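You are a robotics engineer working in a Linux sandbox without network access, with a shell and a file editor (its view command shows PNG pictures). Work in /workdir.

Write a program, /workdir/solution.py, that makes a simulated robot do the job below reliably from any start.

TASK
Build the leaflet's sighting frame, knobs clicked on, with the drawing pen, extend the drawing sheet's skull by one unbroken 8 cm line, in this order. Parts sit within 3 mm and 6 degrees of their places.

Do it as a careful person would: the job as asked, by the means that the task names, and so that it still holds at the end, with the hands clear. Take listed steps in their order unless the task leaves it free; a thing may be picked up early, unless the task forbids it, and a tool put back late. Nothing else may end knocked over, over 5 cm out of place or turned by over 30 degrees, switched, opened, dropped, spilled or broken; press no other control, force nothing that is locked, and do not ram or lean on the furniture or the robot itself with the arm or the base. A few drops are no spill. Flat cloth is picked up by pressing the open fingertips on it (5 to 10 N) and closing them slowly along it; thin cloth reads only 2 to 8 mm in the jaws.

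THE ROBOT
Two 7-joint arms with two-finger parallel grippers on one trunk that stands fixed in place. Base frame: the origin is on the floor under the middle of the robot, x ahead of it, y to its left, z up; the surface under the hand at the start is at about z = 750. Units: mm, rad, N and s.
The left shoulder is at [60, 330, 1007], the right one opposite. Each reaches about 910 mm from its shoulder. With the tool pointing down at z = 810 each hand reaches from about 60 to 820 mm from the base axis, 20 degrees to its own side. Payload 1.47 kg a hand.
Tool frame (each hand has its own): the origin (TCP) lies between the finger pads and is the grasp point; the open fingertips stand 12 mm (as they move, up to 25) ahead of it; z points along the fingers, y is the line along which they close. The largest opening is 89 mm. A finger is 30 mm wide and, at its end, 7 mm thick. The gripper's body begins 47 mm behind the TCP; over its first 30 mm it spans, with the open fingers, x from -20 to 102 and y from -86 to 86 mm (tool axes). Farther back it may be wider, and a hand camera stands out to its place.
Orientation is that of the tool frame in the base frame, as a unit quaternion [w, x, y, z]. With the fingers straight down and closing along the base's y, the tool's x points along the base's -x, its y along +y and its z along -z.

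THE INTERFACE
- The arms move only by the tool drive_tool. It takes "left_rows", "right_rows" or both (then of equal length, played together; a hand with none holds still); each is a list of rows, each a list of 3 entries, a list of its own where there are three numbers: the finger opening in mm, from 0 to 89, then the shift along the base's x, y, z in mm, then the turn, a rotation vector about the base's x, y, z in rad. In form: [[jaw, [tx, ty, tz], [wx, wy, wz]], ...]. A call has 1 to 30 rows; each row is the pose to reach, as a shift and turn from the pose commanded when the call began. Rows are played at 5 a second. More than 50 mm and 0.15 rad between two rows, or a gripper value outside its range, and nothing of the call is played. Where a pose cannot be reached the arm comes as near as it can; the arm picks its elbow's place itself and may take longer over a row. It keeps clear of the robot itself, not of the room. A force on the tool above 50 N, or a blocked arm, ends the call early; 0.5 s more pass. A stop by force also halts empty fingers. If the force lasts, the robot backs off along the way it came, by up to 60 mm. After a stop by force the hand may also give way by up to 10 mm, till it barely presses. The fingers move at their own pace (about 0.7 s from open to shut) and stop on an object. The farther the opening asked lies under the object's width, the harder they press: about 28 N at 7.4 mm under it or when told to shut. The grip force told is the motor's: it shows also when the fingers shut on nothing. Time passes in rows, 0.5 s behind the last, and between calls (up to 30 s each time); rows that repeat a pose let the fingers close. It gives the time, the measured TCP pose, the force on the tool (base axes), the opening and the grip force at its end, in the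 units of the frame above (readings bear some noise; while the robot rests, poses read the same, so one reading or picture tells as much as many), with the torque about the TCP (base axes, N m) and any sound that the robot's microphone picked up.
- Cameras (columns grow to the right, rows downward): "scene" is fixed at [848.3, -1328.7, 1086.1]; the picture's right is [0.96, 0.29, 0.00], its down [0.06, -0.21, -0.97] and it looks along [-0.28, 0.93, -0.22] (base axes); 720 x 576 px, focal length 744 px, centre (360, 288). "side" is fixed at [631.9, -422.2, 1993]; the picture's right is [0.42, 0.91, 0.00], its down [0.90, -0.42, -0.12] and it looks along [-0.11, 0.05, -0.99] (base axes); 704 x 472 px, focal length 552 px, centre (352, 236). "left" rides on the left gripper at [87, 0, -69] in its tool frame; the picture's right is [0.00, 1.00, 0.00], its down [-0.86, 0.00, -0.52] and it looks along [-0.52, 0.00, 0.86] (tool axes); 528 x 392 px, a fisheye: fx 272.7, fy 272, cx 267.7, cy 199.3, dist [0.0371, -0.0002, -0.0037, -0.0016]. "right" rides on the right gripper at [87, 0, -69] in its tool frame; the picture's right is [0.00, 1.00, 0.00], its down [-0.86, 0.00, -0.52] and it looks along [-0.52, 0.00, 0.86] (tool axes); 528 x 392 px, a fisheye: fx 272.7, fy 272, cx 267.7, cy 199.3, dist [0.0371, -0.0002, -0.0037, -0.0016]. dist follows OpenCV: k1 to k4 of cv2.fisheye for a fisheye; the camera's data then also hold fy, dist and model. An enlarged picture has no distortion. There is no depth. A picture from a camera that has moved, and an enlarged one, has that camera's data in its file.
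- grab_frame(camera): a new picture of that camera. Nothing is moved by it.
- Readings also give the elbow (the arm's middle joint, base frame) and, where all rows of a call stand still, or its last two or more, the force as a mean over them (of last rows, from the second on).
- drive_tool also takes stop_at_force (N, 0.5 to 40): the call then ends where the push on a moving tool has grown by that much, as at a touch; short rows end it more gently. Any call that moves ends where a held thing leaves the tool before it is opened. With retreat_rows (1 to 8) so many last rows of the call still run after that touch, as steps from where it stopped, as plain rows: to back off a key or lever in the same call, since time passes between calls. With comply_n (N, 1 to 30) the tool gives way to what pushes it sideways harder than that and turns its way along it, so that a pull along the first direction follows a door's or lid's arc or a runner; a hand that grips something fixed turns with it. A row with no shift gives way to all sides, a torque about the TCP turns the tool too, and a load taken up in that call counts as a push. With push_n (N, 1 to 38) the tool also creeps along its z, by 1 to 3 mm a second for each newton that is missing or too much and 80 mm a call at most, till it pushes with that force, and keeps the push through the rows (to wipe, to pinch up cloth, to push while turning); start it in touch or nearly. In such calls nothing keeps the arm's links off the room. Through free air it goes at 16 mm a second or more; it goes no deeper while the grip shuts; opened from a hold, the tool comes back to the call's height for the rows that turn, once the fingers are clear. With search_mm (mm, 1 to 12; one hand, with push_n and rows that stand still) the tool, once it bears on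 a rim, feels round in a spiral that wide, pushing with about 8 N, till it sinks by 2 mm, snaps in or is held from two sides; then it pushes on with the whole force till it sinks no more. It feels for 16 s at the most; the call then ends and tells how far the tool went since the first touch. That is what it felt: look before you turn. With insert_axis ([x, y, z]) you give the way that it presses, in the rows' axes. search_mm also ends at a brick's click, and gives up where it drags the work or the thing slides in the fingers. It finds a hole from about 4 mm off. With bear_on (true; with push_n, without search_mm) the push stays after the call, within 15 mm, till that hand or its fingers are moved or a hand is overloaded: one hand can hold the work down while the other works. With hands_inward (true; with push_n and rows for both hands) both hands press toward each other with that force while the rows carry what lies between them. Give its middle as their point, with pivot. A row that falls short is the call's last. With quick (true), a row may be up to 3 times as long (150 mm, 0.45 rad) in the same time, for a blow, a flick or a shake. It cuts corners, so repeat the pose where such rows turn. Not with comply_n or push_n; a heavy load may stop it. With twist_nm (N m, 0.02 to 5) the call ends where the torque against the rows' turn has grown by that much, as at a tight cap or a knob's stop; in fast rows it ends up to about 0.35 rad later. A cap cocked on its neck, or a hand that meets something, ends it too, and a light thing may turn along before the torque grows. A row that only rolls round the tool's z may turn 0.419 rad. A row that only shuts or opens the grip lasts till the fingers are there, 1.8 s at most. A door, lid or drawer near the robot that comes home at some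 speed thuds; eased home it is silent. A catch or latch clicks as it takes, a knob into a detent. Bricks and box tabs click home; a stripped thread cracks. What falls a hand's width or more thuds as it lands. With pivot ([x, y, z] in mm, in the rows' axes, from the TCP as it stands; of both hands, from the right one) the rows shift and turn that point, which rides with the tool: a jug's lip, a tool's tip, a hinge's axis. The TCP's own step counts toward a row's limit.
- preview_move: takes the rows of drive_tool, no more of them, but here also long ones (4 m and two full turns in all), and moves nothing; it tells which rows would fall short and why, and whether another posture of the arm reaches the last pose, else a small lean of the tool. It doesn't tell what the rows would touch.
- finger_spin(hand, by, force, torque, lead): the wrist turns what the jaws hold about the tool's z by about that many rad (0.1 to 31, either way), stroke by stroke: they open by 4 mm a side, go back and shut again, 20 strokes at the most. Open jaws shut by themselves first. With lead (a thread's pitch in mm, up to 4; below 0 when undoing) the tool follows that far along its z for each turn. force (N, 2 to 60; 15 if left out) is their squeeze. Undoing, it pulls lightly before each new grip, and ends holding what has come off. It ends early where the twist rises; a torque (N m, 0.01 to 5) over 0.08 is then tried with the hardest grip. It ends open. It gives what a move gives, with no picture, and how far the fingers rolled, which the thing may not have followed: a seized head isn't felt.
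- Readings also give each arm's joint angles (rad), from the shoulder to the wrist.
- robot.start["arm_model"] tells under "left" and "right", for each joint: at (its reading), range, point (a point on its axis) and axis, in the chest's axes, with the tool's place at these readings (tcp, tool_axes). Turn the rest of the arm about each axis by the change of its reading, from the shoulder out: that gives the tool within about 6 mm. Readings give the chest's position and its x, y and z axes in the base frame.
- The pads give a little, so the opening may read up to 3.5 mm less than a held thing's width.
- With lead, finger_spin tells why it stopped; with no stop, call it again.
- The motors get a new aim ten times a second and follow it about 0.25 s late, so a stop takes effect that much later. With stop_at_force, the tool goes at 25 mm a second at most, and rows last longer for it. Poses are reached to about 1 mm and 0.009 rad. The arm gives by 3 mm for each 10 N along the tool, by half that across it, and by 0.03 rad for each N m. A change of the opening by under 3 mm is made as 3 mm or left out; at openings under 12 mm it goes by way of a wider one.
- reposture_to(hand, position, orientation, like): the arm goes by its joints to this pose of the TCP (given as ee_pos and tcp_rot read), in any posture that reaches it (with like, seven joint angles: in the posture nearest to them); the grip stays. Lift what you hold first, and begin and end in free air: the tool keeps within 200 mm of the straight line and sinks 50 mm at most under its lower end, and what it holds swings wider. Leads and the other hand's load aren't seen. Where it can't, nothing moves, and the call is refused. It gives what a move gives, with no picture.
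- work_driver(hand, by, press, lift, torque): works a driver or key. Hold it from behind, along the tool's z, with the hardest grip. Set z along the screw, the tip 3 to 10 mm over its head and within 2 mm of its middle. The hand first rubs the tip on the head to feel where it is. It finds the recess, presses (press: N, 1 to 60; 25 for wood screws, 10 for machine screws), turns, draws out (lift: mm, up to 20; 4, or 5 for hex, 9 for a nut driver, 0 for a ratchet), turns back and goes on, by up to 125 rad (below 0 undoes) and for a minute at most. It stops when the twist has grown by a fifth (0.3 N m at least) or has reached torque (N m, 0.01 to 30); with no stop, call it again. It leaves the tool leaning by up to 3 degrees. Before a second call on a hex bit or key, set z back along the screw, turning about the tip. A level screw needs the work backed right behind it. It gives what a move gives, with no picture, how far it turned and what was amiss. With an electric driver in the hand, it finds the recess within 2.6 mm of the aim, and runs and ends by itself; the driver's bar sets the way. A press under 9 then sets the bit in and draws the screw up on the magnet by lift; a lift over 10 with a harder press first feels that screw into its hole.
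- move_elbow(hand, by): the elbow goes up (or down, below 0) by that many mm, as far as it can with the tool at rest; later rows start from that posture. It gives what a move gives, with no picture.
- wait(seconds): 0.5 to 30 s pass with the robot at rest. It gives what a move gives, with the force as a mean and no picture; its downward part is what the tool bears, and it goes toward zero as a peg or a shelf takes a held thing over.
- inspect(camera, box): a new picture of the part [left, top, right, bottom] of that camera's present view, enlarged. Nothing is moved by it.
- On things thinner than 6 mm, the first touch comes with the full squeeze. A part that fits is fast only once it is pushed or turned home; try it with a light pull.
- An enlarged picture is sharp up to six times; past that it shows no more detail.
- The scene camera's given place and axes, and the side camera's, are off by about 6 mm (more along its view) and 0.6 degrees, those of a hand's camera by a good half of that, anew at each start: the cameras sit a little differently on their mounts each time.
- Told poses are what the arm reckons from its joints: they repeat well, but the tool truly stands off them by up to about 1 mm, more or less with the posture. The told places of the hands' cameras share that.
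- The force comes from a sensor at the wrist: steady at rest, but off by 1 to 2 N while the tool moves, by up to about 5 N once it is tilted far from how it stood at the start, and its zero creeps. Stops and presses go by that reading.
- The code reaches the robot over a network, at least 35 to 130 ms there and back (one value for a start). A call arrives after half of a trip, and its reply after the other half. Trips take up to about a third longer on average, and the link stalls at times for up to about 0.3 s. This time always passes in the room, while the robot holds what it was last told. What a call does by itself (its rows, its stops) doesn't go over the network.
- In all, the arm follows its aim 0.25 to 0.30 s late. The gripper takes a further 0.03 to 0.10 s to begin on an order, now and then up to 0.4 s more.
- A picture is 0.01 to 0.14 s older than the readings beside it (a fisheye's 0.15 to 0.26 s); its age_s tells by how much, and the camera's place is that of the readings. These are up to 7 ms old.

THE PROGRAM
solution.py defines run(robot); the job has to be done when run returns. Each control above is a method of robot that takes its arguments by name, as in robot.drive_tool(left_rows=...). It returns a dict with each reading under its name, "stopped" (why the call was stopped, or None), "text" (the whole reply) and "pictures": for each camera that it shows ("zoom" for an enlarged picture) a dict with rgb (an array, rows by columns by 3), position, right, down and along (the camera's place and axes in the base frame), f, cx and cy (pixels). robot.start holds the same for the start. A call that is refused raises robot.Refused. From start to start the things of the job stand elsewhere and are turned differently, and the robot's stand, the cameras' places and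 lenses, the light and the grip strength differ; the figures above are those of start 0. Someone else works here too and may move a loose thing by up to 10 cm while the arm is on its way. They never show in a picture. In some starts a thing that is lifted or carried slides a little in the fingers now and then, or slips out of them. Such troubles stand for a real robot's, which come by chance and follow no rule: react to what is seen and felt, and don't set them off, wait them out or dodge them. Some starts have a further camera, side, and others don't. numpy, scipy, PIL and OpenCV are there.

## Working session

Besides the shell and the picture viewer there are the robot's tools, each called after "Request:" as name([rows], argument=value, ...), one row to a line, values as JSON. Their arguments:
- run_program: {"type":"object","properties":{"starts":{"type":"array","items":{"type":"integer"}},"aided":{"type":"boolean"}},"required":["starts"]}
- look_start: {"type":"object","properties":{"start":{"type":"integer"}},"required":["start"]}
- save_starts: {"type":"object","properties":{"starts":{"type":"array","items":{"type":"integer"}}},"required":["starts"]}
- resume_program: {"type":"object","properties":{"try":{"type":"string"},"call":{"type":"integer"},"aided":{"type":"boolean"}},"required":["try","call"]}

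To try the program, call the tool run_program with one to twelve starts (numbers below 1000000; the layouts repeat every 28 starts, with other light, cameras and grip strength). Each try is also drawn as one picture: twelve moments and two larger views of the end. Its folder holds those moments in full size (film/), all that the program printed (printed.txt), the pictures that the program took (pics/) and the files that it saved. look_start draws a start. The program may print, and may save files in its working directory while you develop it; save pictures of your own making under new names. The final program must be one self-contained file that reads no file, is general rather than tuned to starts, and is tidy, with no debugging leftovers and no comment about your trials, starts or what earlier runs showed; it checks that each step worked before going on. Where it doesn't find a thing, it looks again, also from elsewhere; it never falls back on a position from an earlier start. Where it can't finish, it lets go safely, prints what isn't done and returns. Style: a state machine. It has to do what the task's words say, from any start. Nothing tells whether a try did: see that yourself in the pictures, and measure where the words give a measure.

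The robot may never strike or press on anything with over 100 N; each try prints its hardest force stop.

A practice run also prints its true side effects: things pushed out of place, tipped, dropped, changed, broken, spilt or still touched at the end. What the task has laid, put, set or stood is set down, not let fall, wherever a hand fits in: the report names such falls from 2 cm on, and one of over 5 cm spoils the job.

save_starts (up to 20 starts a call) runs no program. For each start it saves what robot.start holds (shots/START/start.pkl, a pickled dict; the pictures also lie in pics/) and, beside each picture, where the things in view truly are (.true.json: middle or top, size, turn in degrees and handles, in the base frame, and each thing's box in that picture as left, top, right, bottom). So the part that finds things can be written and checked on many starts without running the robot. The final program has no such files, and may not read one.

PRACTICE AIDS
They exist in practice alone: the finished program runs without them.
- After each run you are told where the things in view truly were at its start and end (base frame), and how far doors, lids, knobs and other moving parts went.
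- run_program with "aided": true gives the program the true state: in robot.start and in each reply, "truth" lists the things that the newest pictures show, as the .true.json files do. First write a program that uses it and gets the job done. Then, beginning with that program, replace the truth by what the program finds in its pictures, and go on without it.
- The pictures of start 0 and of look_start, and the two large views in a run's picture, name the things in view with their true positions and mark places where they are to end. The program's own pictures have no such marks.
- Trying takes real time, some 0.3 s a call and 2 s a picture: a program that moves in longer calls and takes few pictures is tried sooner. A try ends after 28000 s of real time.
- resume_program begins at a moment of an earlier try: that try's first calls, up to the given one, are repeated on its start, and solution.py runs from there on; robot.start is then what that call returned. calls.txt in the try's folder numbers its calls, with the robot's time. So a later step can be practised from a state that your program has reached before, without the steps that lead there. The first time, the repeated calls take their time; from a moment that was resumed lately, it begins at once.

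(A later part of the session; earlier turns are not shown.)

```bash
cd /workdir && ls && wc -l src/*
```

```text
dev
m.png
m1.png
old
pics
runs
shots
solution.py
src
start0
tab.py
tab2.py
   105 src/a_geometry.py
   143 src/b_shapes.py
    52 src/b_solids.py
   209 src/c_fit.py
   225 src/d_parts.py
   153 src/e_search.py
   215 src/f_arm.py
   163 src/g_bench.py
   361 src/h_plan.py
   559 src/j_job.py
  2185 total
```

```bash
cd /workdir && cat src/j_job.py | sed -n 1,420p
```

```text
# ---------------------------------------------------------------------------- the job

GOOD_FIT = 0.4
MAX_SETBACKS = 12       # for any one part, counting its detours
PRESS = 2.3             # how far under a top the pen or the fingertips are aimed, which gives about 3.5 N

# How far a pose may be off, along and about the axes, when it is fitted anew.
ON_A_TOP = (3, 3, 0.5, 0.002, 0.002, 0.03)
IN_A_SLOT = (2, 2, 0.3, 0.025, 0.005, 0.02)
ANYHOW = (2.5, 2.5, 8, 0.1, 0.1, 0.05)
IN_THE_JAWS = (1.5, 0.15, 3, 0.0012, 0.02, 0.0012)
SLID_DOWN = (0.2, 0.15, 3, 0.0012, 0.004, 0.0012)


class Job:
    """The state machine.  Each state is a method that returns the next state, or None at the end."""

    def __init__(self, robot):
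        self.robot = robot
        self.arms = [Arm(robot, 'right'), Arm(robot, 'left')]       # the working arm comes first
        self.parked = False                                         # whether the other is out of the way
        self.bench = Bench()
        self.part = self.way = None
        self.setbacks = 0                                           # with this part
        self.misses = 0                                             # of these, since it was last taken
        self.lean = np.zeros(3)                                     # how far its mate stands off its place
        self.home = None                                            # where the pen lay
        self.lines = []                                             # where its line may go
        self.drawn = False

    def run(self):
        state = self.calibrate
        while state:
            try:
                state = state()
            except (Trouble, self.robot.Refused) as trouble:
                print(f'Setback: {trouble}')
                state = self.after_setback(state)
        self.report()

    def after_setback(self, state):
        self.setbacks += 1
        self.misses += 1
        if state in (self.give_up, self.withdraw):
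            return self.withdraw if state == self.give_up else None
        return self.recover if self.setbacks <= MAX_SETBACKS else self.give_up

    def report(self):
        missing = [f'seating the {part.name}' for part in self.bench.parts if part.slot and not part.done]
        missing += ['drawing the line'] * (not self.drawn)
        missing += ['putting the pen back'] * (self.home is not None and not self.bench.pen.done)
        print(f'Not done: {", ".join(missing)}.' if missing else 'The frame is built and the line is drawn.')

    # ------------------------------------------------------------------ getting about

    @property
    def arm(self):
        return self.arms[0]

    def travel(self, arm, goal):
        """Take a hand, and what it holds, to a pose by a free way."""
        obstacles = [*self.bench.obstacles(), *self.arms[arm is self.arm].solids()]
        start, end = find_route(arm, goal, np.array(obstacles))
        if arm.go(arm.model.forward(start)[0]) or arm.swing(start, end) or arm.go(goal):
            raise Trouble(f'the {arm.side} arm was stopped on its way')

    def park(self, arm):
        side = np.sign(arm.shoulder[1])
        self.travel(arm, hand_down((150, 700 * side, 1150), 0.4 * side))

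    def stand_back(self, arm):
        """Take a hand to where it overlooks its own side of the table."""
        self.travel(arm, hand_down((400, 170 if arm.side == 'left' else -220, 1090), 0.0, 0.35))

    def take_turn(self, arm):
        """Make `arm` the working one, with the other parked at its side."""
        if arm is not self.arm:
            self.arms.reverse()
            self.parked = False
        if not self.parked:
            try:
                self.park(self.arms[1])
            except Blocked:
                self.stand_back(arm)
                self.park(self.arms[1])
            self.parked = True

    def view(self, points, goal):
        """An enlarged picture, of some points and at least 125 mm across, from a tool pose; None if there is none."""
        try:
            self.travel(self.arm, goal)
        except Blocked:
            return None
        return self.arm.zoom(points, max(10, (125 - np.ptp(points, axis=0).max()) / 2))

    # ------------------------------------------------------------------ finding things

    def calibrate(self):
        for arm in self.arms:
            arm.go(at_height(arm.aim, max(arm.aim[2, 3], 1090)))
            if not arm.calibrate():
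                raise Trouble(f'the {arm.side} camera does not show its fingers')
        return self.survey

    def survey(self):
        """Look over the table with both hands and find the board, the base and the leaflet."""
        bench, shots, first = self.bench, {}, self.part is None
        self.parked = False
        for arm in self.arms:
            self.stand_back(arm)
            shots[arm.side] = arm.look()
        self.find_large(bench.board, shots['left'], 100, 300, range(-180, 0, 2))
        self.find_large(bench.base, shots['right'], -150, 330, range(0, 360, 3))
        self.find_large(bench.leaflet, shots['right'], -600, 220, range(-110, -70, 2))
        if first:
            self.find_parts(shots['left'], shots['right'])
        return self.resume

    def find_large(self, thing, shot, y, reach, degrees):
        """Find one of the large things in an overview; one that was found before may have been moved."""
        centre, yaws, known = np.array([400, y, TABLE_Z]), np.radians(degrees), thing.pose is not None
        if known:
            centre, reach, yaws = thing.pose[:3, 3], 130, yaw_of(thing.pose) + np.radians(range(-45, 46, 3))
        others = [*self.bench.screens(thing), *self.arm.screens()]
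        guesses = [T for _, T in OutlineSearch(shot, thing, centre, reach, 3).best(STANDING, yaws, 4)]
        found = best_fit([shot], thing.shape, guesses, ON_A_TOP, others)
        if known and best_fit([shot], thing.shape, [thing.pose], np.divide(ON_A_TOP, 3), others).support > found.support - 0.06:
            return
        if found.support < GOOD_FIT:
            raise Trouble(f'the {thing.name} was not found')
        self.bench.move(thing, levelled(found.pose, TABLE_Z))

    def find_parts(self, left, right):
        """Take the parts to be in their places on the board; the small ones may stand beside it."""
        bench, board = self.bench, self.bench.board
        parts = [part for part in bench.parts if part.slot]
        board.pose = max(turned_poses(board.pose, 2), key=lambda T: sum(
            best_fit([left], part.shape, [T @ pose(part.slot)], IN_A_SLOT).support for part in parts[:3]))
        for part in parts:
            part.pose = board.pose @ pose(part.slot)
            if part.tint is None or any(search_colour(shot, part.tint, 1.8 * part.height, apply(part.pose, part.middle),
                                                      10 + part.height) for shot in (left, right)):
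                continue
            spots = search_colour(right, part.tint, 1.8 * part.height, [400, -150, TABLE_Z] + part.middle, 330)
            spots = [spot for spot in spots if not bench.covers(board, spot)]
            part.pose = flat(*spots[0][:2], TABLE_Z) if spots else None

    def search(self):
        """Look for a part whose place is not known: where it was last seen, then all over the table."""
        part, bench = self.part, self.bench
        spots = [np.array([x, y, TABLE_Z]) for x in (370, 650) for y in (-420, -160, 100, 360)]
        near = np.array([600, -50, TABLE_Z]) if part.last_seen is None else np.r_[part.last_seen[:2], TABLE_Z]
        for slant, needed, tries in ((0 * UP, 0.5, 3), (0.3 * circle(3)[self.setbacks % 3], 0.42, 6)):
            for spot in [near, *sorted(spots, key=lambda spot: norm(spot - near))]:
                self.take_turn(min(self.arms, key=lambda arm: norm(spot - arm.shoulder) - 200 * (arm is self.arm)))
                wide = self.spot_part(square(spot, SEARCH_REACH), 340, SEARCH_REACH, slant, bench.known_places(part))
                likely = [guess for guess in wide[:tries]
                          if guess.evidence > max(needed - 0.15, wide[0].evidence - tries / 30)]
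                close = [fit for guess in likely
                         for fit in self.spot_part(corners(part, guess.pose), 200, 12, slant, [guess.pose])[:1]]
                found = max(close, key=lambda fit: fit.evidence, default=None)
                if found and found.evidence > needed:
                    part.pose = settled(part, found.pose, bench)
                    return self.take_stock
        print(f'The {part.name} cannot be found.')
        return self.give_up

    def spot_part(self, points, distance, reach, slant, hints):
        """Look at some points from two sides; the poses, within `reach` of their middle, that the part may have."""
        distance = max(distance, 1.4 * np.ptp(points[:, :2], axis=0).max() * (reach < SEARCH_REACH))
        shots = [self.view(points, goal) for goal in two_outlooks(self.arm, points, distance, self.bench, slant)]
        spot = np.r_[points.mean(0)[:2], TABLE_Z]
        return guess_poses(shots, self.part, spot, reach, self.bench, hints) if shots and all(shots) else []

    def take_stock(self):
        """A part that was lost may turn out to be in its seat."""
        part, bench = self.part, self.bench
        if part.name == 'knob' and norm(apply(part.pose, part.middle) - apply(bench.seat(part), 13 * UP)) < 4:
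            part.pose = bench.seat(part)
            return self.press
        if part.slot and is_near(part, bench.seat(part), 2.5):
            part.pose, part.done = bench.seat(part), True
        return self.choose

    # ------------------------------------------------------------------ taking a part

    def choose(self):
        """Pick the next part, and the arm and grip that suit both its place and where it goes."""
        part = next((part for part in self.bench.parts if not part.done), None)
        if part is not self.part:
            self.part, self.setbacks, self.misses = part, 0, 0
        if part is None:
            return self.withdraw
        if part.pose is None:
            return self.search
        self.way = self.plan()
        if self.way is None:
            raise Trouble(f'there is no way to take the {part.name}')
        part.pose = self.way.starts[0]
        self.take_turn(self.way.arm)
        return self.approach

    def plan(self):
        """A way for the part.  One that is hemmed in, or was missed again and again, is dragged clear first."""
        bench, part = self.bench, self.part
        if part is bench.pen:
            way = plan_pen_way(bench, self.arms, part.pose if self.home is None else self.home, self.drawn)
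        else:
            way = Planner(bench, part, self.arms).way()
        if self.setbacks and not self.arms[1].part and (way is None or self.misses % 4 == 3):
            return plan_drag(bench, part, self.arms) or way
        return way

    def approach(self):
        """Hover over the part and see exactly where it is."""
        arm, part, T = self.arm, self.part, self.part.pose
        hover = over(T @ self.way.grip)
        aside = hover[:3, 1] * np.sign(hover[:3, 1] @ (arm.shoulder - hover[:3, 3]))
        self.travel(arm, shifted(hover, part.peek * aside * (abs(aside[2]) < 0.2)))
        if arm.jaw < WIDE_OPEN:
            arm.set_jaw(WIDE_OPEN)
        views, others = [(arm.zoom(corners(part)), part.shape)], self.bench.screens(part)
        if lean_of(T) > 0.02:
            found = fit_shape(views, T, (2, 2, 0.5, 0.01, 0.01, 0.02), pivot(part, T), others)
            part.pose = found.pose
        else:
            found = fit_shape(views, T, (5, 5, 0.3, 0, 0, 0) if part.tint else IN_A_SLOT, others=others)
            foot = apply(found.pose, 0 * UP if part.peek else part.middle)
            part.pose = flat(*foot[:2], T[2, 3], yaw_of(found.pose))
        if found.support < GOOD_FIT:
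            raise Trouble(f'the {part.name} is not where it was')
        if part is self.bench.pen and self.home is None:
            self.home = part.pose
        return self.drag if self.way.purpose == 'drag' else self.grasp

    def grasp(self):
        arm, part, way = self.arm, self.part, self.way
        goal = part.pose @ way.grip
        arm.set_jaw(way.width + way.play)
        arm.move(backed(goal, STAND_OFF))
        if arm.move(goal, 10, stop_at_force=4):
            if norm((arm.tool - goal)[:3, 3]) > 3:
                raise Trouble(f'the fingers met something beside the {part.name}')
            arm.move(raised(arm.aim, 1))
        arm.set_jaw(0)
        if not -3.5 < arm.opening - way.width < 1.5:
            raise Trouble(f'the fingers missed the {part.name}')
        arm.part, arm.held = part, shifted(inverse(way.grip), apply(inverse(arm.tool), goal[:3, 3]) * (1, 0, 1))
        part.pose, self.misses = None, 0
        return self.take_over if self.arms[1].part else self.lift

    def lift(self):
        if self.arm.move(raised(self.arm.aim, 30), 10):
            raise Trouble(f'the {self.part.name} does not come free')
        return self.use

    def use(self):
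        """Go on with the held part."""
        self.take_turn(self.arm)
        if self.way.purpose == 'draw':
            return self.draw if self.lines else self.read_sketch
        return {'seat': self.carry, 'lay': self.lay, 'present': self.present}[self.way.purpose]

    def measure_held(self, close_up=None):
        """See how the part lies in the jaws, in case that it has slid."""
        arm, part = self.arm, self.part
        whole = arm.zoom(corners(part, arm.tool @ arm.held), 15)
        shape, prior = part.in_jaws or part.shape, SLID_DOWN if part.name == 'knob' else IN_THE_JAWS
        views = [(whole, shape)]
        fits = [(fit_shape(views, T, prior, whole.tool), far)
                for T, far in slid_poses(part, whole.tool, whole.tool @ arm.held)]
        found = max(fits, key=lambda fit: fit[0].support - 0.002 * fit[1])[0]
        if close_up:
            found = fit_shape([*views, (close_up, shape)], found.pose, prior, whole.tool)
        if found.support < GOOD_FIT:
            raise Trouble(f'the {part.name} is not in the jaws as it was')
        arm.held = inverse(whole.tool) @ found.pose

    def let_go(self, rise):
        arm, part = self.arm, self.part
        part.pose, arm.part = arm.tool @ arm.held, None
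        arm.set_jaw(self.way.width + TIGHT_PLAY)
        arm.move(raised(arm.aim, rise), 20)

    def lay(self):
        """Set the held part down at the end of its way."""
        arm, part, end = self.arm, self.part, self.way.end
        self.travel(arm, raised(end @ inverse(arm.held), 35))
        with suppress(Trouble):
            self.measure_held()
        goal = end @ inverse(arm.held)
        arm.move(raised(goal, 25))
        arm.move(raised(goal, -6), 5, stop_at_force=3)
        if (arm.tool - goal)[2, 3] > 20:
            raise Trouble(f'something is in the way of the {part.name}')
        self.let_go(RISE)
        part.pose = settled(part, end, self.bench)
        self.setbacks += 1
        return self.check if part is self.bench.pen and self.drawn else self.choose

    # ------------------------------------------------------------------ detours

    def drag(self):
        """Draw the part into the open under the closed fingertips."""
        arm, part, way = self.arm, self.part, self.way
        touch, stroke = part.pose @ way.grip, (way.end - way.starts[0])[:3, 3]
        arm.set_jaw(0)
        arm.move(raised(touch, 10))
        arm.move(raised(touch, -6), 2, stop_at_force=2)
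        arm.move(at_height(touch, arm.tool[2, 3] - PRESS))
        arm.move(shifted(arm.aim, stroke), 3, stop_at_force=12)
        arm.move(raised(arm.aim, RISE), 10)
        arm.set_jaw(WIDE_OPEN)
        part.last_seen, part.pose = apply(part.pose, part.middle) + stroke, None
        self.setbacks += 1
        self.misses += 1
        return self.search

    def present(self):
        """Hold the part upright for the other hand, which goes on from here."""
        arm, part = self.arm, self.part
        self.travel(arm, self.way.end @ inverse(arm.held))
        self.measure_held()
        arm.move(self.way.end @ inverse(arm.held))
        part.pose = arm.tool @ arm.held
        self.bench.helper = Thing('helping hand', finger_blocks(arm.opening),
                                  inverse(arm.tool) @ arm.model.solids(arm.joints, self.way.width + TIGHT_PLAY), arm.tool)
        self.arms.reverse()
        return self.choose

    def take_over(self):
        """Both hands hold the part: the one that brought it lets go."""
        giver = self.arms[1]
        giver.part = self.bench.helper.pose = None
        giver.set_jaw(giver.opening + TIGHT_PLAY)
        giver.move(backed(giver.aim, 90), 15)
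        self.parked = False
        return self.lift

    # ------------------------------------------------------------------ seating a part

    def seat(self):
        """The held part's pose in its seat, turned as its way has it."""
        seat = self.bench.seat(self.part)
        return min(turned_poses(seat, self.part.turns), key=lambda T: norm(turn_between(T, self.way.end)))

    def goal(self):
        """Where the tool has to be for the held part to sit in its seat."""
        return shifted(self.seat(), self.lean) @ inverse(self.arm.held)

    def carry(self):
        self.lean = np.zeros(3)
        self.travel(self.arm, raised(self.goal(), self.part.entry + HOVER))
        return self.align

    def align(self):
        """See how the part lies in the jaws and where its seat is, and line them up."""
        arm, part, bench, base = self.arm, self.part, self.bench, self.bench.base
        eye = (arm.tool @ arm.mount)[:3, 3]
        mate = min(part.mates, key=lambda mate: norm(mate.pose[:3, 3] - eye), default=None)
        mouth = apply(mate.pose, UP * (mate.height - 8)) if mate else apply(self.seat(), UP * part.entry)
        close = arm.zoom([mouth, mouth + HOVER * UP], 18)
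        self.measure_held(close)
        views = [(shot, base.shape) for shot in (arm.zoom(corners(base), 5), close) if shot]
        found = fit_shape(views, base.pose, (2, 2, 0.2, 0.001, 0.001, 0.015),
                          others=[*bench.screens(base), *arm.screens()])
        if found.support < GOOD_FIT:
            raise Trouble('the base is not where it was')
        bench.move(base, levelled(found.pose, TABLE_Z))
        if len(part.mates) == 1:
            found = fit_shape([(close, mate.shape)], mate.pose, (1, 1, 0.3, 0.003, 0.003, 0.01), pose(mouth),
                              [*bench.screens(mate), *arm.screens()])
            if found.support > GOOD_FIT:
                top = UP * (mate.height - 8)
                self.lean = (apply(found.pose, top) - apply(bench.seat(mate), top)) * (1, 1, 0)
        arm.move(raised(self.goal(), part.entry + 2), 10)
        return self.insert

    def insert(self):
        """Lower the part until it touches; where it lands on a rim, feel round for the opening."""
        arm, part, goal = self.arm, self.part, self.goal()
        arm.sounds = ''
        for feel in (True, True, False):
            arm.move(raised(goal, part.fall or -3), 5, stop_at_force=5)
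            short = (arm.tool - goal)[2, 3] - part.fall
            if short < (7.5 if part.name == 'knob' else 3.5):
                return self.release
            if feel:
                arm.follow([arm.aim] * 2, push_n=8, search_mm=3, insert_axis=[0, 0, -1])
                arm.move(at_height(goal, arm.tool[2, 3] + 1))
        raise Trouble(f'the {part.name} stops {short:.0f} mm short of its seat')

    def release(self):
        self.let_go(lift_off(self.part))
        self.part.pose = shifted(self.seat(), self.lean)
        return self.press if self.part.name == 'knob' else self.check

    def press(self):
        """Push a knob home with the closed fingertips, taking out the arm's sideways give."""
        part, obstacles = self.part, self.bench.obstacles(self.part)
        tips = Way(turned_poses(part.pose, ROUND), hand_down((0, 0, part.height + fingertip(0))), 0, 0, 0)
        way = next(iter(reachable([tips], [self.arm], obstacles) or reachable([tips], self.arms, obstacles)), None)
        if way is None:
            raise Trouble('the knob is out of reach')
        arm, touch = way.arm, way.starts[0] @ way.grip
        self.take_turn(arm)
        arm.set_jaw(0)
        self.travel(arm, raised(touch, 12))
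        arm.move(raised(touch, -4), 4, stop_at_force=3)
        for _ in range(16):
            if 'snap' in arm.sounds or arm.force[2] > 42:
                break
            arm.move(shifted(arm.aim, [*(touch - arm.tool)[:2, 3], -np.clip(0.3 * (48 - arm.force[2]), 1, 3)]))
        home = 'snap' in arm.sounds or arm.force[2] > 42 and abs(arm.tool - touch)[2, 3] < 2
        arm.move(raised(touch, 40), 4)
        if not home:
            raise Trouble('the knob did not click')
        return self.check

    def check(self):
```

```bash
cd /workdir && cat src/j_job.py | sed -n 420,560p; cat src/h_plan.py
```

```text
    def check(self):
        """See that the part is where it belongs."""
        arm, part, bench = self.arm, self.part, self.bench
        arm.set_jaw(WIDE_OPEN)
        found = fit_shape([(arm.zoom(corners(part)), part.shape)], part.pose, (1.5, 1.5, 1.5, 0.015, 0.015, 0.03),
                          pivot(part, part.pose), bench.screens(part))
        placed, part.pose = part.pose, found.pose
        if found.support < GOOD_FIT or not is_near(part, placed, 15 if part is bench.pen else 3):
            raise Trouble(f'the {part.name} is not in its place')
        part.pose, part.done = placed, True
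        return self.choose

    # ------------------------------------------------------------------ drawing

    def read_sheet(self, centre, reach, side=1):
        """A top view of the sheet round a point, taken past the held pen; None if there is none."""
        centre = np.r_[centre[:2], SHEET_Z]
        goal = outlook(self.arm, centre, 270, self.bench.obstacles(), bearing=(0.15, 0.4 * side, 0))
        shot = goal is not None and self.view(square(centre, reach), goal)
        return InkView(shot, centre, reach, self.arm.screens()) if shot else None

    def read_sketch(self):
        """Find the sketch round the pen's place, and the lines that could extend it."""
        for offset, side in product([0 * UP, *140 * circle(6)], (1, -1)):
            wide = self.read_sheet(self.home[:3, 3] + offset, 130, side)
            sketch = wide.sketch() if wide else ()
            close = self.read_sheet(sketch.mean(0), 70, side) if len(sketch) > 500 else None
            sketch = close.sketch() if close else ()
            self.lines = plan_lines(sketch, wide) if close and close.shows_all(sketch) else []
            if self.lines:
                return self.draw
        raise Trouble('the sketch was not found')

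    def draw(self):
        """Stand the pen on the sketch and draw the line in one stroke."""
        arm = self.arm
        stroke = plan_stroke(arm, self.way.starts[0], self.lines, self.bench.obstacles())
        if stroke is None:
            raise Trouble('the pen cannot be brought to the sketch')
        (start, end), T = stroke
        self.travel(arm, raised(T @ inverse(arm.held), 30))
        self.measure_held()
        goal = T @ inverse(arm.held)
        arm.move(raised(goal, 8), 10)
        arm.rest()
        unloaded = arm.force[2]
        arm.move(raised(goal, -8), 1, stop_at_force=2)
        goal = at_height(goal, arm.tool[2, 3] - PRESS)
        arm.move(goal)
        arm.rest()
        if arm.force[2] - unloaded < 1.5:
            raise Trouble('the pen does not bear on the paper')
        self.lines = [(start, end)]
        arm.move(shifted(goal, end - start), 1)
        arm.move(raised(arm.aim, 30), 6)
        return self.check_line

    def check_line(self):
        """See that the line has no gap; else it is gone over again."""
        (start, end), = self.lines
        views = (self.read_sheet((start + end) / 2, 55, side) for side in (1, -1))
        verdicts = (view.shows_line(start, end) for view in views if view)
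        if next((verdict for verdict in verdicts if verdict is not None), True) is False:
            raise Trouble('the line has a gap')
        self.drawn = True
        home = easiest(self.arm, turned_poses(self.home, 36), inverse(self.arm.held), RISE,
                       self.way.width + TIGHT_PLAY, self.bench.obstacles())[0]
        self.way = replace(self.way, purpose='lay', end=home)
        return self.lay

    # ------------------------------------------------------------------ setbacks and endings

    def recover(self):
        """Get clear, and forget where the part was unless it is still held."""
        part = self.part
        if part is None:
            return self.calibrate
        if self.arms[1].part:
            self.retreat(self.arm)
            self.arms.reverse()
            self.bench.helper.pose = None
            self.way = replace(self.way, purpose='present', end=part.pose, width=self.arm.opening)
        arm = self.arm
        if arm.part and arm.opening < 1.5:
            part.pose, arm.part = arm.tool @ arm.held, None
        if part.pose is not None:
            part.last_seen, part.pose = apply(part.pose, part.middle), None
        self.retreat(arm)
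        return self.survey

    def retreat(self, arm):
        """Take a hand straight up, letting go of all but the part that it carries."""
        arm.sounds = ''
        if not arm.part:
            arm.set_jaw(min(WIDE_OPEN, arm.opening + TIGHT_PLAY))
        arm.move(raised(arm.aim, np.clip(1000 - arm.aim[2, 3], 60, 150)), 10)
        if not arm.part:
            arm.set_jaw(WIDE_OPEN)

    def resume(self):
        """Go on after a survey.  A hold that has failed again and again is given up for a new one."""
        if not self.arm.part:
            return self.choose
        end = self.place_to_put() if self.misses > 1 and self.part.rests else None
        if end is not None:
            self.way, self.misses = replace(self.way, purpose='lay', end=end), 0
        return self.use

    def place_to_put(self):
        """A pose on the bare table for the held part; None if the hand can reach none."""
        arm, part = self.arm, self.part
        ends = poses_on(self.bench.free_spots(part, arm.tool), part, [STANDING] * bool(part.slot) + level_rests(part))
        end, cost = easiest(arm, ends, inverse(arm.held), RISE, arm.opening + TIGHT_PLAY, self.bench.obstacles())
        return end if cost < np.inf else None

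    def give_up(self):
        """Set down what is held: on the bare table, or else right below."""
        if self.arms[1].part:
            self.arms.reverse()
            self.bench.helper.pose = self.part.pose = None
            self.parked = False
        arm = self.arm
        if arm.part:
            with suppress(Trouble):
                self.take_turn(arm)
                end = self.place_to_put()
                if end is not None:
                    self.travel(arm, raised(end @ inverse(arm.held), 35))
            arm.move(at_height(arm.aim, TABLE_Z), stop_at_force=3)
            self.let_go(RISE)
        return self.withdraw

    def withdraw(self):
        for arm in self.arms[:1 if self.parked else 2]:
            self.park(arm)
        return None


def run(robot):
    Job(robot).run()
# ---------------------------------------------------------------------------- planning

JAW_PLAY = 14.0         # how much wider than a part the jaws open to take it
TIGHT_PLAY = 8.0        # the same for a part that lies, and for letting go
WIDE_OPEN = 88.0
HOVER = 22.0            # how far over the frame a part is held while it is lined up
RISE = 70.0             # how far over a part the hand stops to look at it
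STAND_OFF = 40.0        # how much of the way from there goes along the fingers
PITCHES = (0.0, 0.15, -0.15, 0.35, -0.35, 0.6, -0.6, 0.85, -0.85, 1.1, -1.1)
MEETING_POINTS = [(400, 0, 960), (400, 130, 900), (380, -110, 990)]


def over(T):
    """Where the hand stops to look before it goes to T."""
    return raised(backed(T, STAND_OFF), RISE - STAND_OFF)


def strain(arm, T, rise, opening, obstacles):
    """How awkward it is to get between T and `rise` over it; infinite if impossible."""
    hand = T @ hand_solids(opening)
    if T[2, 2] > 0.3 or gaps(hand, obstacles).min() < 0.5:
        return np.inf
    postures = []
    for dz in (rise, 0):
        postures.append(arm.model.solve(raised(T, dz)))
        if postures[-1] is None:
            return np.inf
    path = [flat(0, 0, dz) @ hand for dz in np.arange(15, rise + 15, 15)]
    path += [P @ hand_solids(opening) for P in (backed(T, STAND_OFF), over(T)) if rise and T[2, 2] > -0.99]
    room = gaps(np.concatenate([*path, arm.model.solids(postures[-1], opening)]), obstacles)
    if room.min() < 0.5:
        return np.inf
    return (2 * np.exp(-room / 8).sum() + 3 * np.exp(-min(map(arm.model.margin, postures)) / 0.15)
            + 0.03 * norm(turn_between(arm.aim, T)))


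def turned_poses(T, turns):
    return [T @ pose(turn=UP * 2 * np.pi * k / turns) for k in range(turns)]


def easiest(arm, poses, grip, rise, opening, obstacles):
    """Of several poses of a part, the one that is easiest to come down to, with its strain."""
    strains = [(T, strain(arm, T @ grip, rise, opening, obstacles)) for T in poses]
    return min(strains, key=lambda pair: pair[1], default=(None, np.inf))


def outlook(arm, point, distance, obstacles, slant=0 * UP, bearing=(0.1, 0, 0)):
    """A tool pose from which the camera looks down at a point, or None.

    `slant` moves the camera off the vertical; `bearing` turns the point off the picture's middle.
    """
    inward = unit((arm.shoulder - point) * (1, 1, 0))
    for lean in np.arange(0, 1.3, 0.25):
        back = unit(UP + slant + lean * inward)
        camera = pose(point + distance * back, np.pi * unit(np.cross(UP + back, (0, 1, 0))))
        poses = [T @ inverse(pose(turn=bearing)) for T in turned_poses(camera, 8)]
        T, cost = easiest(arm, poses, inverse(arm.mount), 0, WIDE_OPEN, obstacles)
        if cost < 1.5:
            return T @ inverse(arm.mount)
    return None


def two_outlooks(arm, points, distance, bench, slant):
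    """Tool poses that show points from two sides, with little in the way; none if there are no two."""
    centre, obstacles = points.mean(0), bench.obstacles()
    goals = [outlook(arm, centre, distance, obstacles, slant + side) for side in (0 * UP, *0.5 * circle(6))]

    def back(T):
        return unit((T @ arm.mount)[:3, 3] - centre)

    def hidden(T):
        eye = centre + distance * back(T)
        shares = [shape.hides(apply(inverse(P), points), apply(inverse(P), eye)) for P, shape in bench.screens()]
        return np.any(shares, axis=0).mean() + 0.3 * norm(back(T) - unit(UP + slant))

    goals = sorted((T for T in goals if T is not None), key=hidden)
    return next(([goals[0], T] for T in goals[1:] if norm(back(T) - back(goals[0])) > 0.3), [])


def within_reach(arm, T):
    """The posture for T, drawn toward the shoulder as far as it takes to be reached."""
    inward = unit((arm.shoulder - T[:3, 3]) * (1, 1, 0))
    postures = (arm.model.solve(shifted(T, distance * inward)) for distance in range(0, 200, 20))
    return next((joints for joints in postures if joints is not None), None)


def find_route(arm, goal, obstacles):
    """Two postures: the hand goes straight to the first, by the joints to the second, then
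    straight to the goal."""
    carried = np.array([*hand_solids(max(arm.opening, arm.jaw)), *arm.load()])

    def straight_is_clear(end, posture):
        via = arm.model.forward(posture)[0]
        steps = np.linspace(end, via, 2 + int(norm((via - end)[:3, 3]) / 15))
        needed = np.minimum(gaps(end @ carried, obstacles) - 1, 8)
        return np.all(gaps([T @ carried for T in steps], obstacles) >= needed)

    for back, z in product((0, 100), np.arange(min(arm.aim[2, 3], goal[2, 3]), 1250, 20)):
        vias = (backed(T, back) for T in (arm.aim, goal))
        first, second = (within_reach(arm, at_height(T, max(z, T[2, 3]))) for T in vias)
        first = arm.joints if first is None else first
        if second is None:
            continue
        swept = [box for q in np.linspace(first, second, 40)
                 for box in (*arm.model.solids(q, 0)[-2:], *arm.model.forward(q)[0] @ carried)]
        if gaps(swept, obstacles).min() > 20 and straight_is_clear(arm.aim, first) and straight_is_clear(goal, second):
            return first, second
    raise Blocked(f'there is no free way for the {arm.side} arm')


# ---------------------------------------------------------------------------- choosing a grip

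@dataclass
class Way:
    """How a part gets from where it is to where it goes next."""
    starts: list                    # its equivalent poses; once an arm is chosen, the best alone
    grip: np.ndarray                # the tool in its frame
    width: float
    play: float
    cost: float
    arm: Arm = None
    end: np.ndarray = None
    purpose: str = 'lay'            # or 'seat', 'present', 'drag' or 'draw'


def stands(T):
    return lean_of(T) < 0.35


def standing_picks(part, T):
    return [Way(turned_poses(P, part.turns), grip, part.width, JAW_PLAY, 0.1 * rank)
            for P in both_ends(part, T) if stands(P) for rank, grip in enumerate(part.grips)]


def low_grip(point, depth, width, yaw, pitch, roll):
    """A tool pose with `point` between the pads, whose lowest corners reach `depth` under it."""
    slope = abs(np.sin(pitch))
    aside = max(0.0, 15 - depth / (2 * slope + 1e-6))
    behind = (depth - (16 - aside) * slope) / np.cos(pitch)
    return hand_down(point, yaw, pitch, roll) @ pose((np.sign(pitch) * aside, 0, behind - fingertip(width)))


def grips_across(part, T, hold, side, pitch):
    """Picks across a part in the pose T at one of its holds, the deepest and squarest first."""
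    half, axes = np.diag(part.solids[0])[:3], T[:3, :3].T
    across, upward = sorted(np.delete([0, 1, 2], np.argmax(half + UP)), key=lambda k: abs(axes[k, 2]) + half[k] // 30)
    across, rolls = (1, (0.0, 0.08, -0.08, 0.15, -0.15)) if part.turns == ROUND else (across, (0.0,))
    closing, width = side * axes[across], 2 * half[across]
    starts = turned_poses(T, part.turns) if abs(T[2, 2]) > 0.999 else [T]
    for share, roll in product((1.0, 0.75, 0.5), rolls):
        depth = share * (min(half[upward], 10) - 1.2 - abs(roll) * (width / 2 + TIGHT_PLAY / 2 + 7.5))
        tool = low_grip(apply(T, hold), depth, width, np.arctan2(-closing[0], closing[1]), pitch,
                        roll + np.arcsin(closing[2]))
        if depth > 1.4:
            yield Way(starts, inverse(T) @ tool, width, TIGHT_PLAY, 1.5 - share + 0.8 * abs(pitch) + 5 * abs(roll))


def loose_picks(part, T, obstacles):
    """For each hold and slant of the hand, the best pick that is clear of the part's own shape and of obstacles."""
    def is_clear(way):
        hand = way.grip @ hand_solids(way.width + way.play)
        return gaps(hand, part.solids).min() > 0.5 and any(gaps(P @ hand, obstacles).min() > 0.5 for P in way.starts)

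    found = []
    for P, (rank, hold), side, pitch in product(both_ends(part, T), enumerate(part.holds), (1, -1), PITCHES):
        way = next(filter(is_clear, grips_across(part, P, hold, side, pitch)), None)
        if way and (P[2, 2] > -0.5 or not part.flips):
            found.append(replace(way, cost=way.cost + 0.2 * rank))
    return found


def reachable(ways, arms, obstacles):
    """The picks that an arm can make, the easiest first.  The first arm is preferred."""
    found = []
    for (rank, arm), way in product(enumerate(arms), ways):
        start, cost = easiest(arm, way.starts, way.grip, RISE, way.width + way.play, obstacles)
        if cost < np.inf:
            found.append(replace(way, starts=[start], arm=arm, cost=way.cost + cost + 0.3 * rank))
    return sorted(found, key=lambda way: way.cost)


def best_way(ways, ends, rise, obstacles, purpose='lay'):
    """Of the reachable picks, the best that also reaches one of the poses `ends`; else None."""
    best = None
    for way in ways:
        if best and way.cost > best.cost - 0.3:
            break
        shut = way.grip @ hand_solids(way.width)
        open_ends = [T for T in ends if gaps(T @ shut, obstacles).min() > 0]
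        end, cost = easiest(way.arm, open_ends, way.grip, rise, way.width + TIGHT_PLAY, obstacles)
        if way.cost + cost < (best.cost if best else np.inf):
            best = replace(way, end=end, cost=way.cost + cost, purpose=purpose)
    return best


def poses_on(spots, part, rests):
    """A part over each of the spots in each of the rests, turned all ways."""
    return [flat(*spot, yaw) @ set_on(part, rest, 0 * UP)
            for spot in spots for rest in rests for yaw in np.arange(8) * np.pi / 4]


def level_rests(part):
    return [T for rest in part.rests for T in turned_poses(rest, 1 if part.turns == ROUND else 2)]


class Planner:
    """Finds the next way for a part of the frame.  Its plans take reachable picks and give a way or None."""

    def __init__(self, bench, part, arms):
        self.bench, self.part, self.both = bench, part, arms
        self.arms = [arm for arm in arms if not arm.part]
        self.obstacles = bench.obstacles(part)

    @cached_property
    def spots(self):
        """Free spots of the table from which the part, once it stands there, can be seated."""
        return [spot for spot in self.bench.free_spots(self.part, self.part.pose)[:7]
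                if self.to_seat(reachable(standing_picks(self.part, pose(spot)), self.both, self.obstacles))][:4]

    def way(self):
        """A way to the part's seat; else one that stands it up; else one to where that can be done."""
        part, T = self.part, self.part.pose
        return (self.to_seat(reachable(standing_picks(part, T), self.arms, self.obstacles)) or self.onward(T)
                or self.to_lie(self.picks(T)))

    def picks(self, T):
        ways = standing_picks(self.part, T) + loose_picks(self.part, T, self.obstacles)
        return reachable(ways, self.arms, self.obstacles)

    def onward(self, T):
        ways = self.picks(T)
        if stands(T):
            return self.to_seat(ways) or self.to_stand(ways) or self.to_other_hand(ways)
        if self.part.rights:
            return self.to_stand(ways) or self.to_seat(ways)
        return self.to_seat(ways) or self.to_other_hand(ways) or self.to_stand(ways)

    def to_seat(self, ways):
        seats = turned_poses(raised(self.bench.seat(self.part), self.part.fall), self.part.turns)
        return best_way(ways, seats, lift_off(self.part), self.obstacles, 'seat')

    def to_stand(self, ways):
        """Stand the part on the bare table, unless it is too thin for that."""
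        rests = tipped({0, self.part.rights}) if self.part.rests else []
        return best_way(ways, poses_on(self.spots, self.part, rests), RISE, self.obstacles)

    def to_other_hand(self, ways):
        """Hold the part up, upright, for the other hand to take it on from there."""
        part, ends = self.part, poses_on(MEETING_POINTS, self.part, [STANDING])
        takes = [T @ grip @ hand_solids(part.width + JAW_PLAY)
                 for T in turned_poses(STANDING, part.turns) for grip in part.grips]
        ways = [way for way in ways if len(self.arms) == 2 and any(
            gaps(way.grip @ hand_solids(way.width + way.play), take).min() > 2 for take in takes)]
        for plan, way in product((self.to_seat, self.to_stand), ways[:12]):
            giver, taker, opening = way.arm, self.arms[way.arm is self.arms[0]], way.width + TIGHT_PLAY
            costs = [sum(strain(giver, backed(T @ way.grip, back), 0, opening, self.obstacles) for back in (0, 90))
                     for T in ends]
            for T in [ends[k] for k in np.argsort(costs)[:6] if costs[k] < 3]:
                around = np.array([*self.obstacles, *giver.model.solids(giver.model.solve(T @ way.grip), opening)])
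                if plan(reachable(standing_picks(part, T), [taker], around)):
                    return replace(way, end=T, purpose='present')
        return None

    def to_lie(self, ways):
        """Lay the part on the bare table where it can be taken onward."""
        ends = poses_on(self.spots, self.part, level_rests(self.part))
        moves = (best_way(ways, [T], RISE, self.obstacles) for T in ends)
        return next((way for way in moves if way and self.onward(way.end)), None)


def fingertips_on(point, heading):
    """Poses of the closed hand that touch a point with the fingertips' front edge, and how far they reach back."""
    yaw, tip = np.arctan2(heading[1], heading[0]), fingertip(0)
    level = [(hand_down(point - lead * heading + tip * UP, yaw + turn), 2 * lead)
             for turn, lead in ((0, 12), (np.pi, 12), (np.pi / 2, 5), (-np.pi / 2, 5))]
    leaning = [(hand_down(point, yaw + turn, pitch) @ pose((np.sign(pitch) * 15, 0, -tip)), 5)
               for turn in np.arange(8) * np.pi / 4 for pitch in (0.4, -0.4, 0.75)]
    return level + leaning


def plan_drag(bench, part, arms):
    """A stroke of the closed fingertips on top of a part that draws it into the open; None if there is none.

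    A part that rolls falls behind the fingertips, which limits the stroke.
    """
    T, obstacles, ways = part.pose, bench.obstacles(part), []
    points = apply(T, part.lattice(np.linspace(-1, 1, 9)))
    foot = points[points[:, 2].argmin()]
    for heading, far in product(circle(16), (20, 42)):
        rooms = np.array([gaps(shifted(T, step * heading) @ np.array(part.solids), obstacles)
                          for step in np.linspace(0, far, 4)])
        ahead = foot + (far + 10) * heading
        if np.any(rooms < np.minimum(rooms[0], 2) - 1) or bench.level(ahead) < bench.level(foot):
            continue
        crowding = 10 * np.exp(-rooms[-1] / 20).sum() + 40 * np.exp((TABLE_FRONT - ahead[0]) / 50) - far / 40
        rolls = (part.turns == ROUND) * norm(np.cross(T[:3, 2], heading))
        for hold in apply(T, part.holds[:3]):
            top = np.r_[hold[:2], points[norm(points[:, :2] - hold[:2]) < 18, 2].max() + 1]
            for tool, span in fingertips_on(top, heading):
                cost = crowding + max(0, rolls * far / 2 - span) / 4 + tool[2, 2]
                ways.append(Way([T], inverse(T) @ tool, 0, 0, cost, end=shifted(T, far * heading)))
    strokes = (best_way(reachable([way], arms, obstacles), [way.end], RISE, obstacles, 'drag')
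               for way in sorted(ways, key=lambda way: way.cost))
    return next(filter(None, strokes), None)


def lift_off(part):
    """How far the hand rises from a part's seat to be clear of the frame."""
    return max(60, part.entry + HOVER - part.fall)


# ---------------------------------------------------------------------------- the line

LINE_LENGTH = 84.0      # 1 mm of it lies on the sketch, and the tip trails the hand by up to 3 mm


def writing_poses(T, point):
    """The pen, which lies as in the pose T, stood upright on a point and turned all ways."""
    axis = T[:3, 2]
    stood = pose(turn=unit(np.cross(axis, UP)) * np.arccos(axis[2])) @ shifted(T, -T[:3, 3])
    return [flat(*point, yaw) @ stood for yaw in np.arange(24) * np.pi / 12]


def plan_pen_way(bench, arms, home, drawn):
    """A grip on the pen that can write with it, or once that is done put it back at `home`."""
    pen, obstacles = bench.pen, bench.obstacles(bench.pen)
    ways = reachable(loose_picks(pen, pen.pose, obstacles), arms, obstacles)
    if drawn:
        return best_way(ways, turned_poses(home, 36), RISE, obstacles)
    return best_way(ways, writing_poses(both_ends(pen, pen.pose)[0], np.r_[home[:2, 3], SHEET_Z]), 30, obstacles, 'draw')


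def plan_lines(sketch, view):
    """Lines that carry on a sketch's loose end over blank paper, the least bent first."""
    end, heading = loose_end(sketch)
    start, lines = end - heading, []
    for bend in sorted(np.arange(-1.2, 1.21, 0.2), key=abs):
        finish = start + apply(pose(turn=UP * bend), LINE_LENGTH * heading)
        crosses = norm(strip(start, finish, 8, 0.2)[::5, :1] - sketch[::4]).min() < 3
        if not crosses and not view.at(view.no_paper, strip(start, finish, -8, 8)).any():
            lines.append((start, finish))
    return lines


def plan_stroke(arm, lying_pose, lines, obstacles):
    """The best of the lines and the pen's pose at its start; None if none can be drawn.

    The pen is drawn nearly along the jaws' closing line: across it, it would swivel in the pads.
    """
    grip, best, least = inverse(arm.held), None, np.inf
    for rank, (start, end) in enumerate(lines):
        for T in writing_poses(lying_pose, start):
            askew = norm(np.cross((T @ grip)[:3, 1], unit(end - start)))
            cost = 0.2 * rank + askew
            if askew < 0.4 and cost < least:
                cost += sum(strain(arm, shifted(T, way) @ grip, 30, arm.opening, obstacles) for way in (0, end - start))
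                if cost < least:
                    best, least = ((start, end), T), cost
    return best
```

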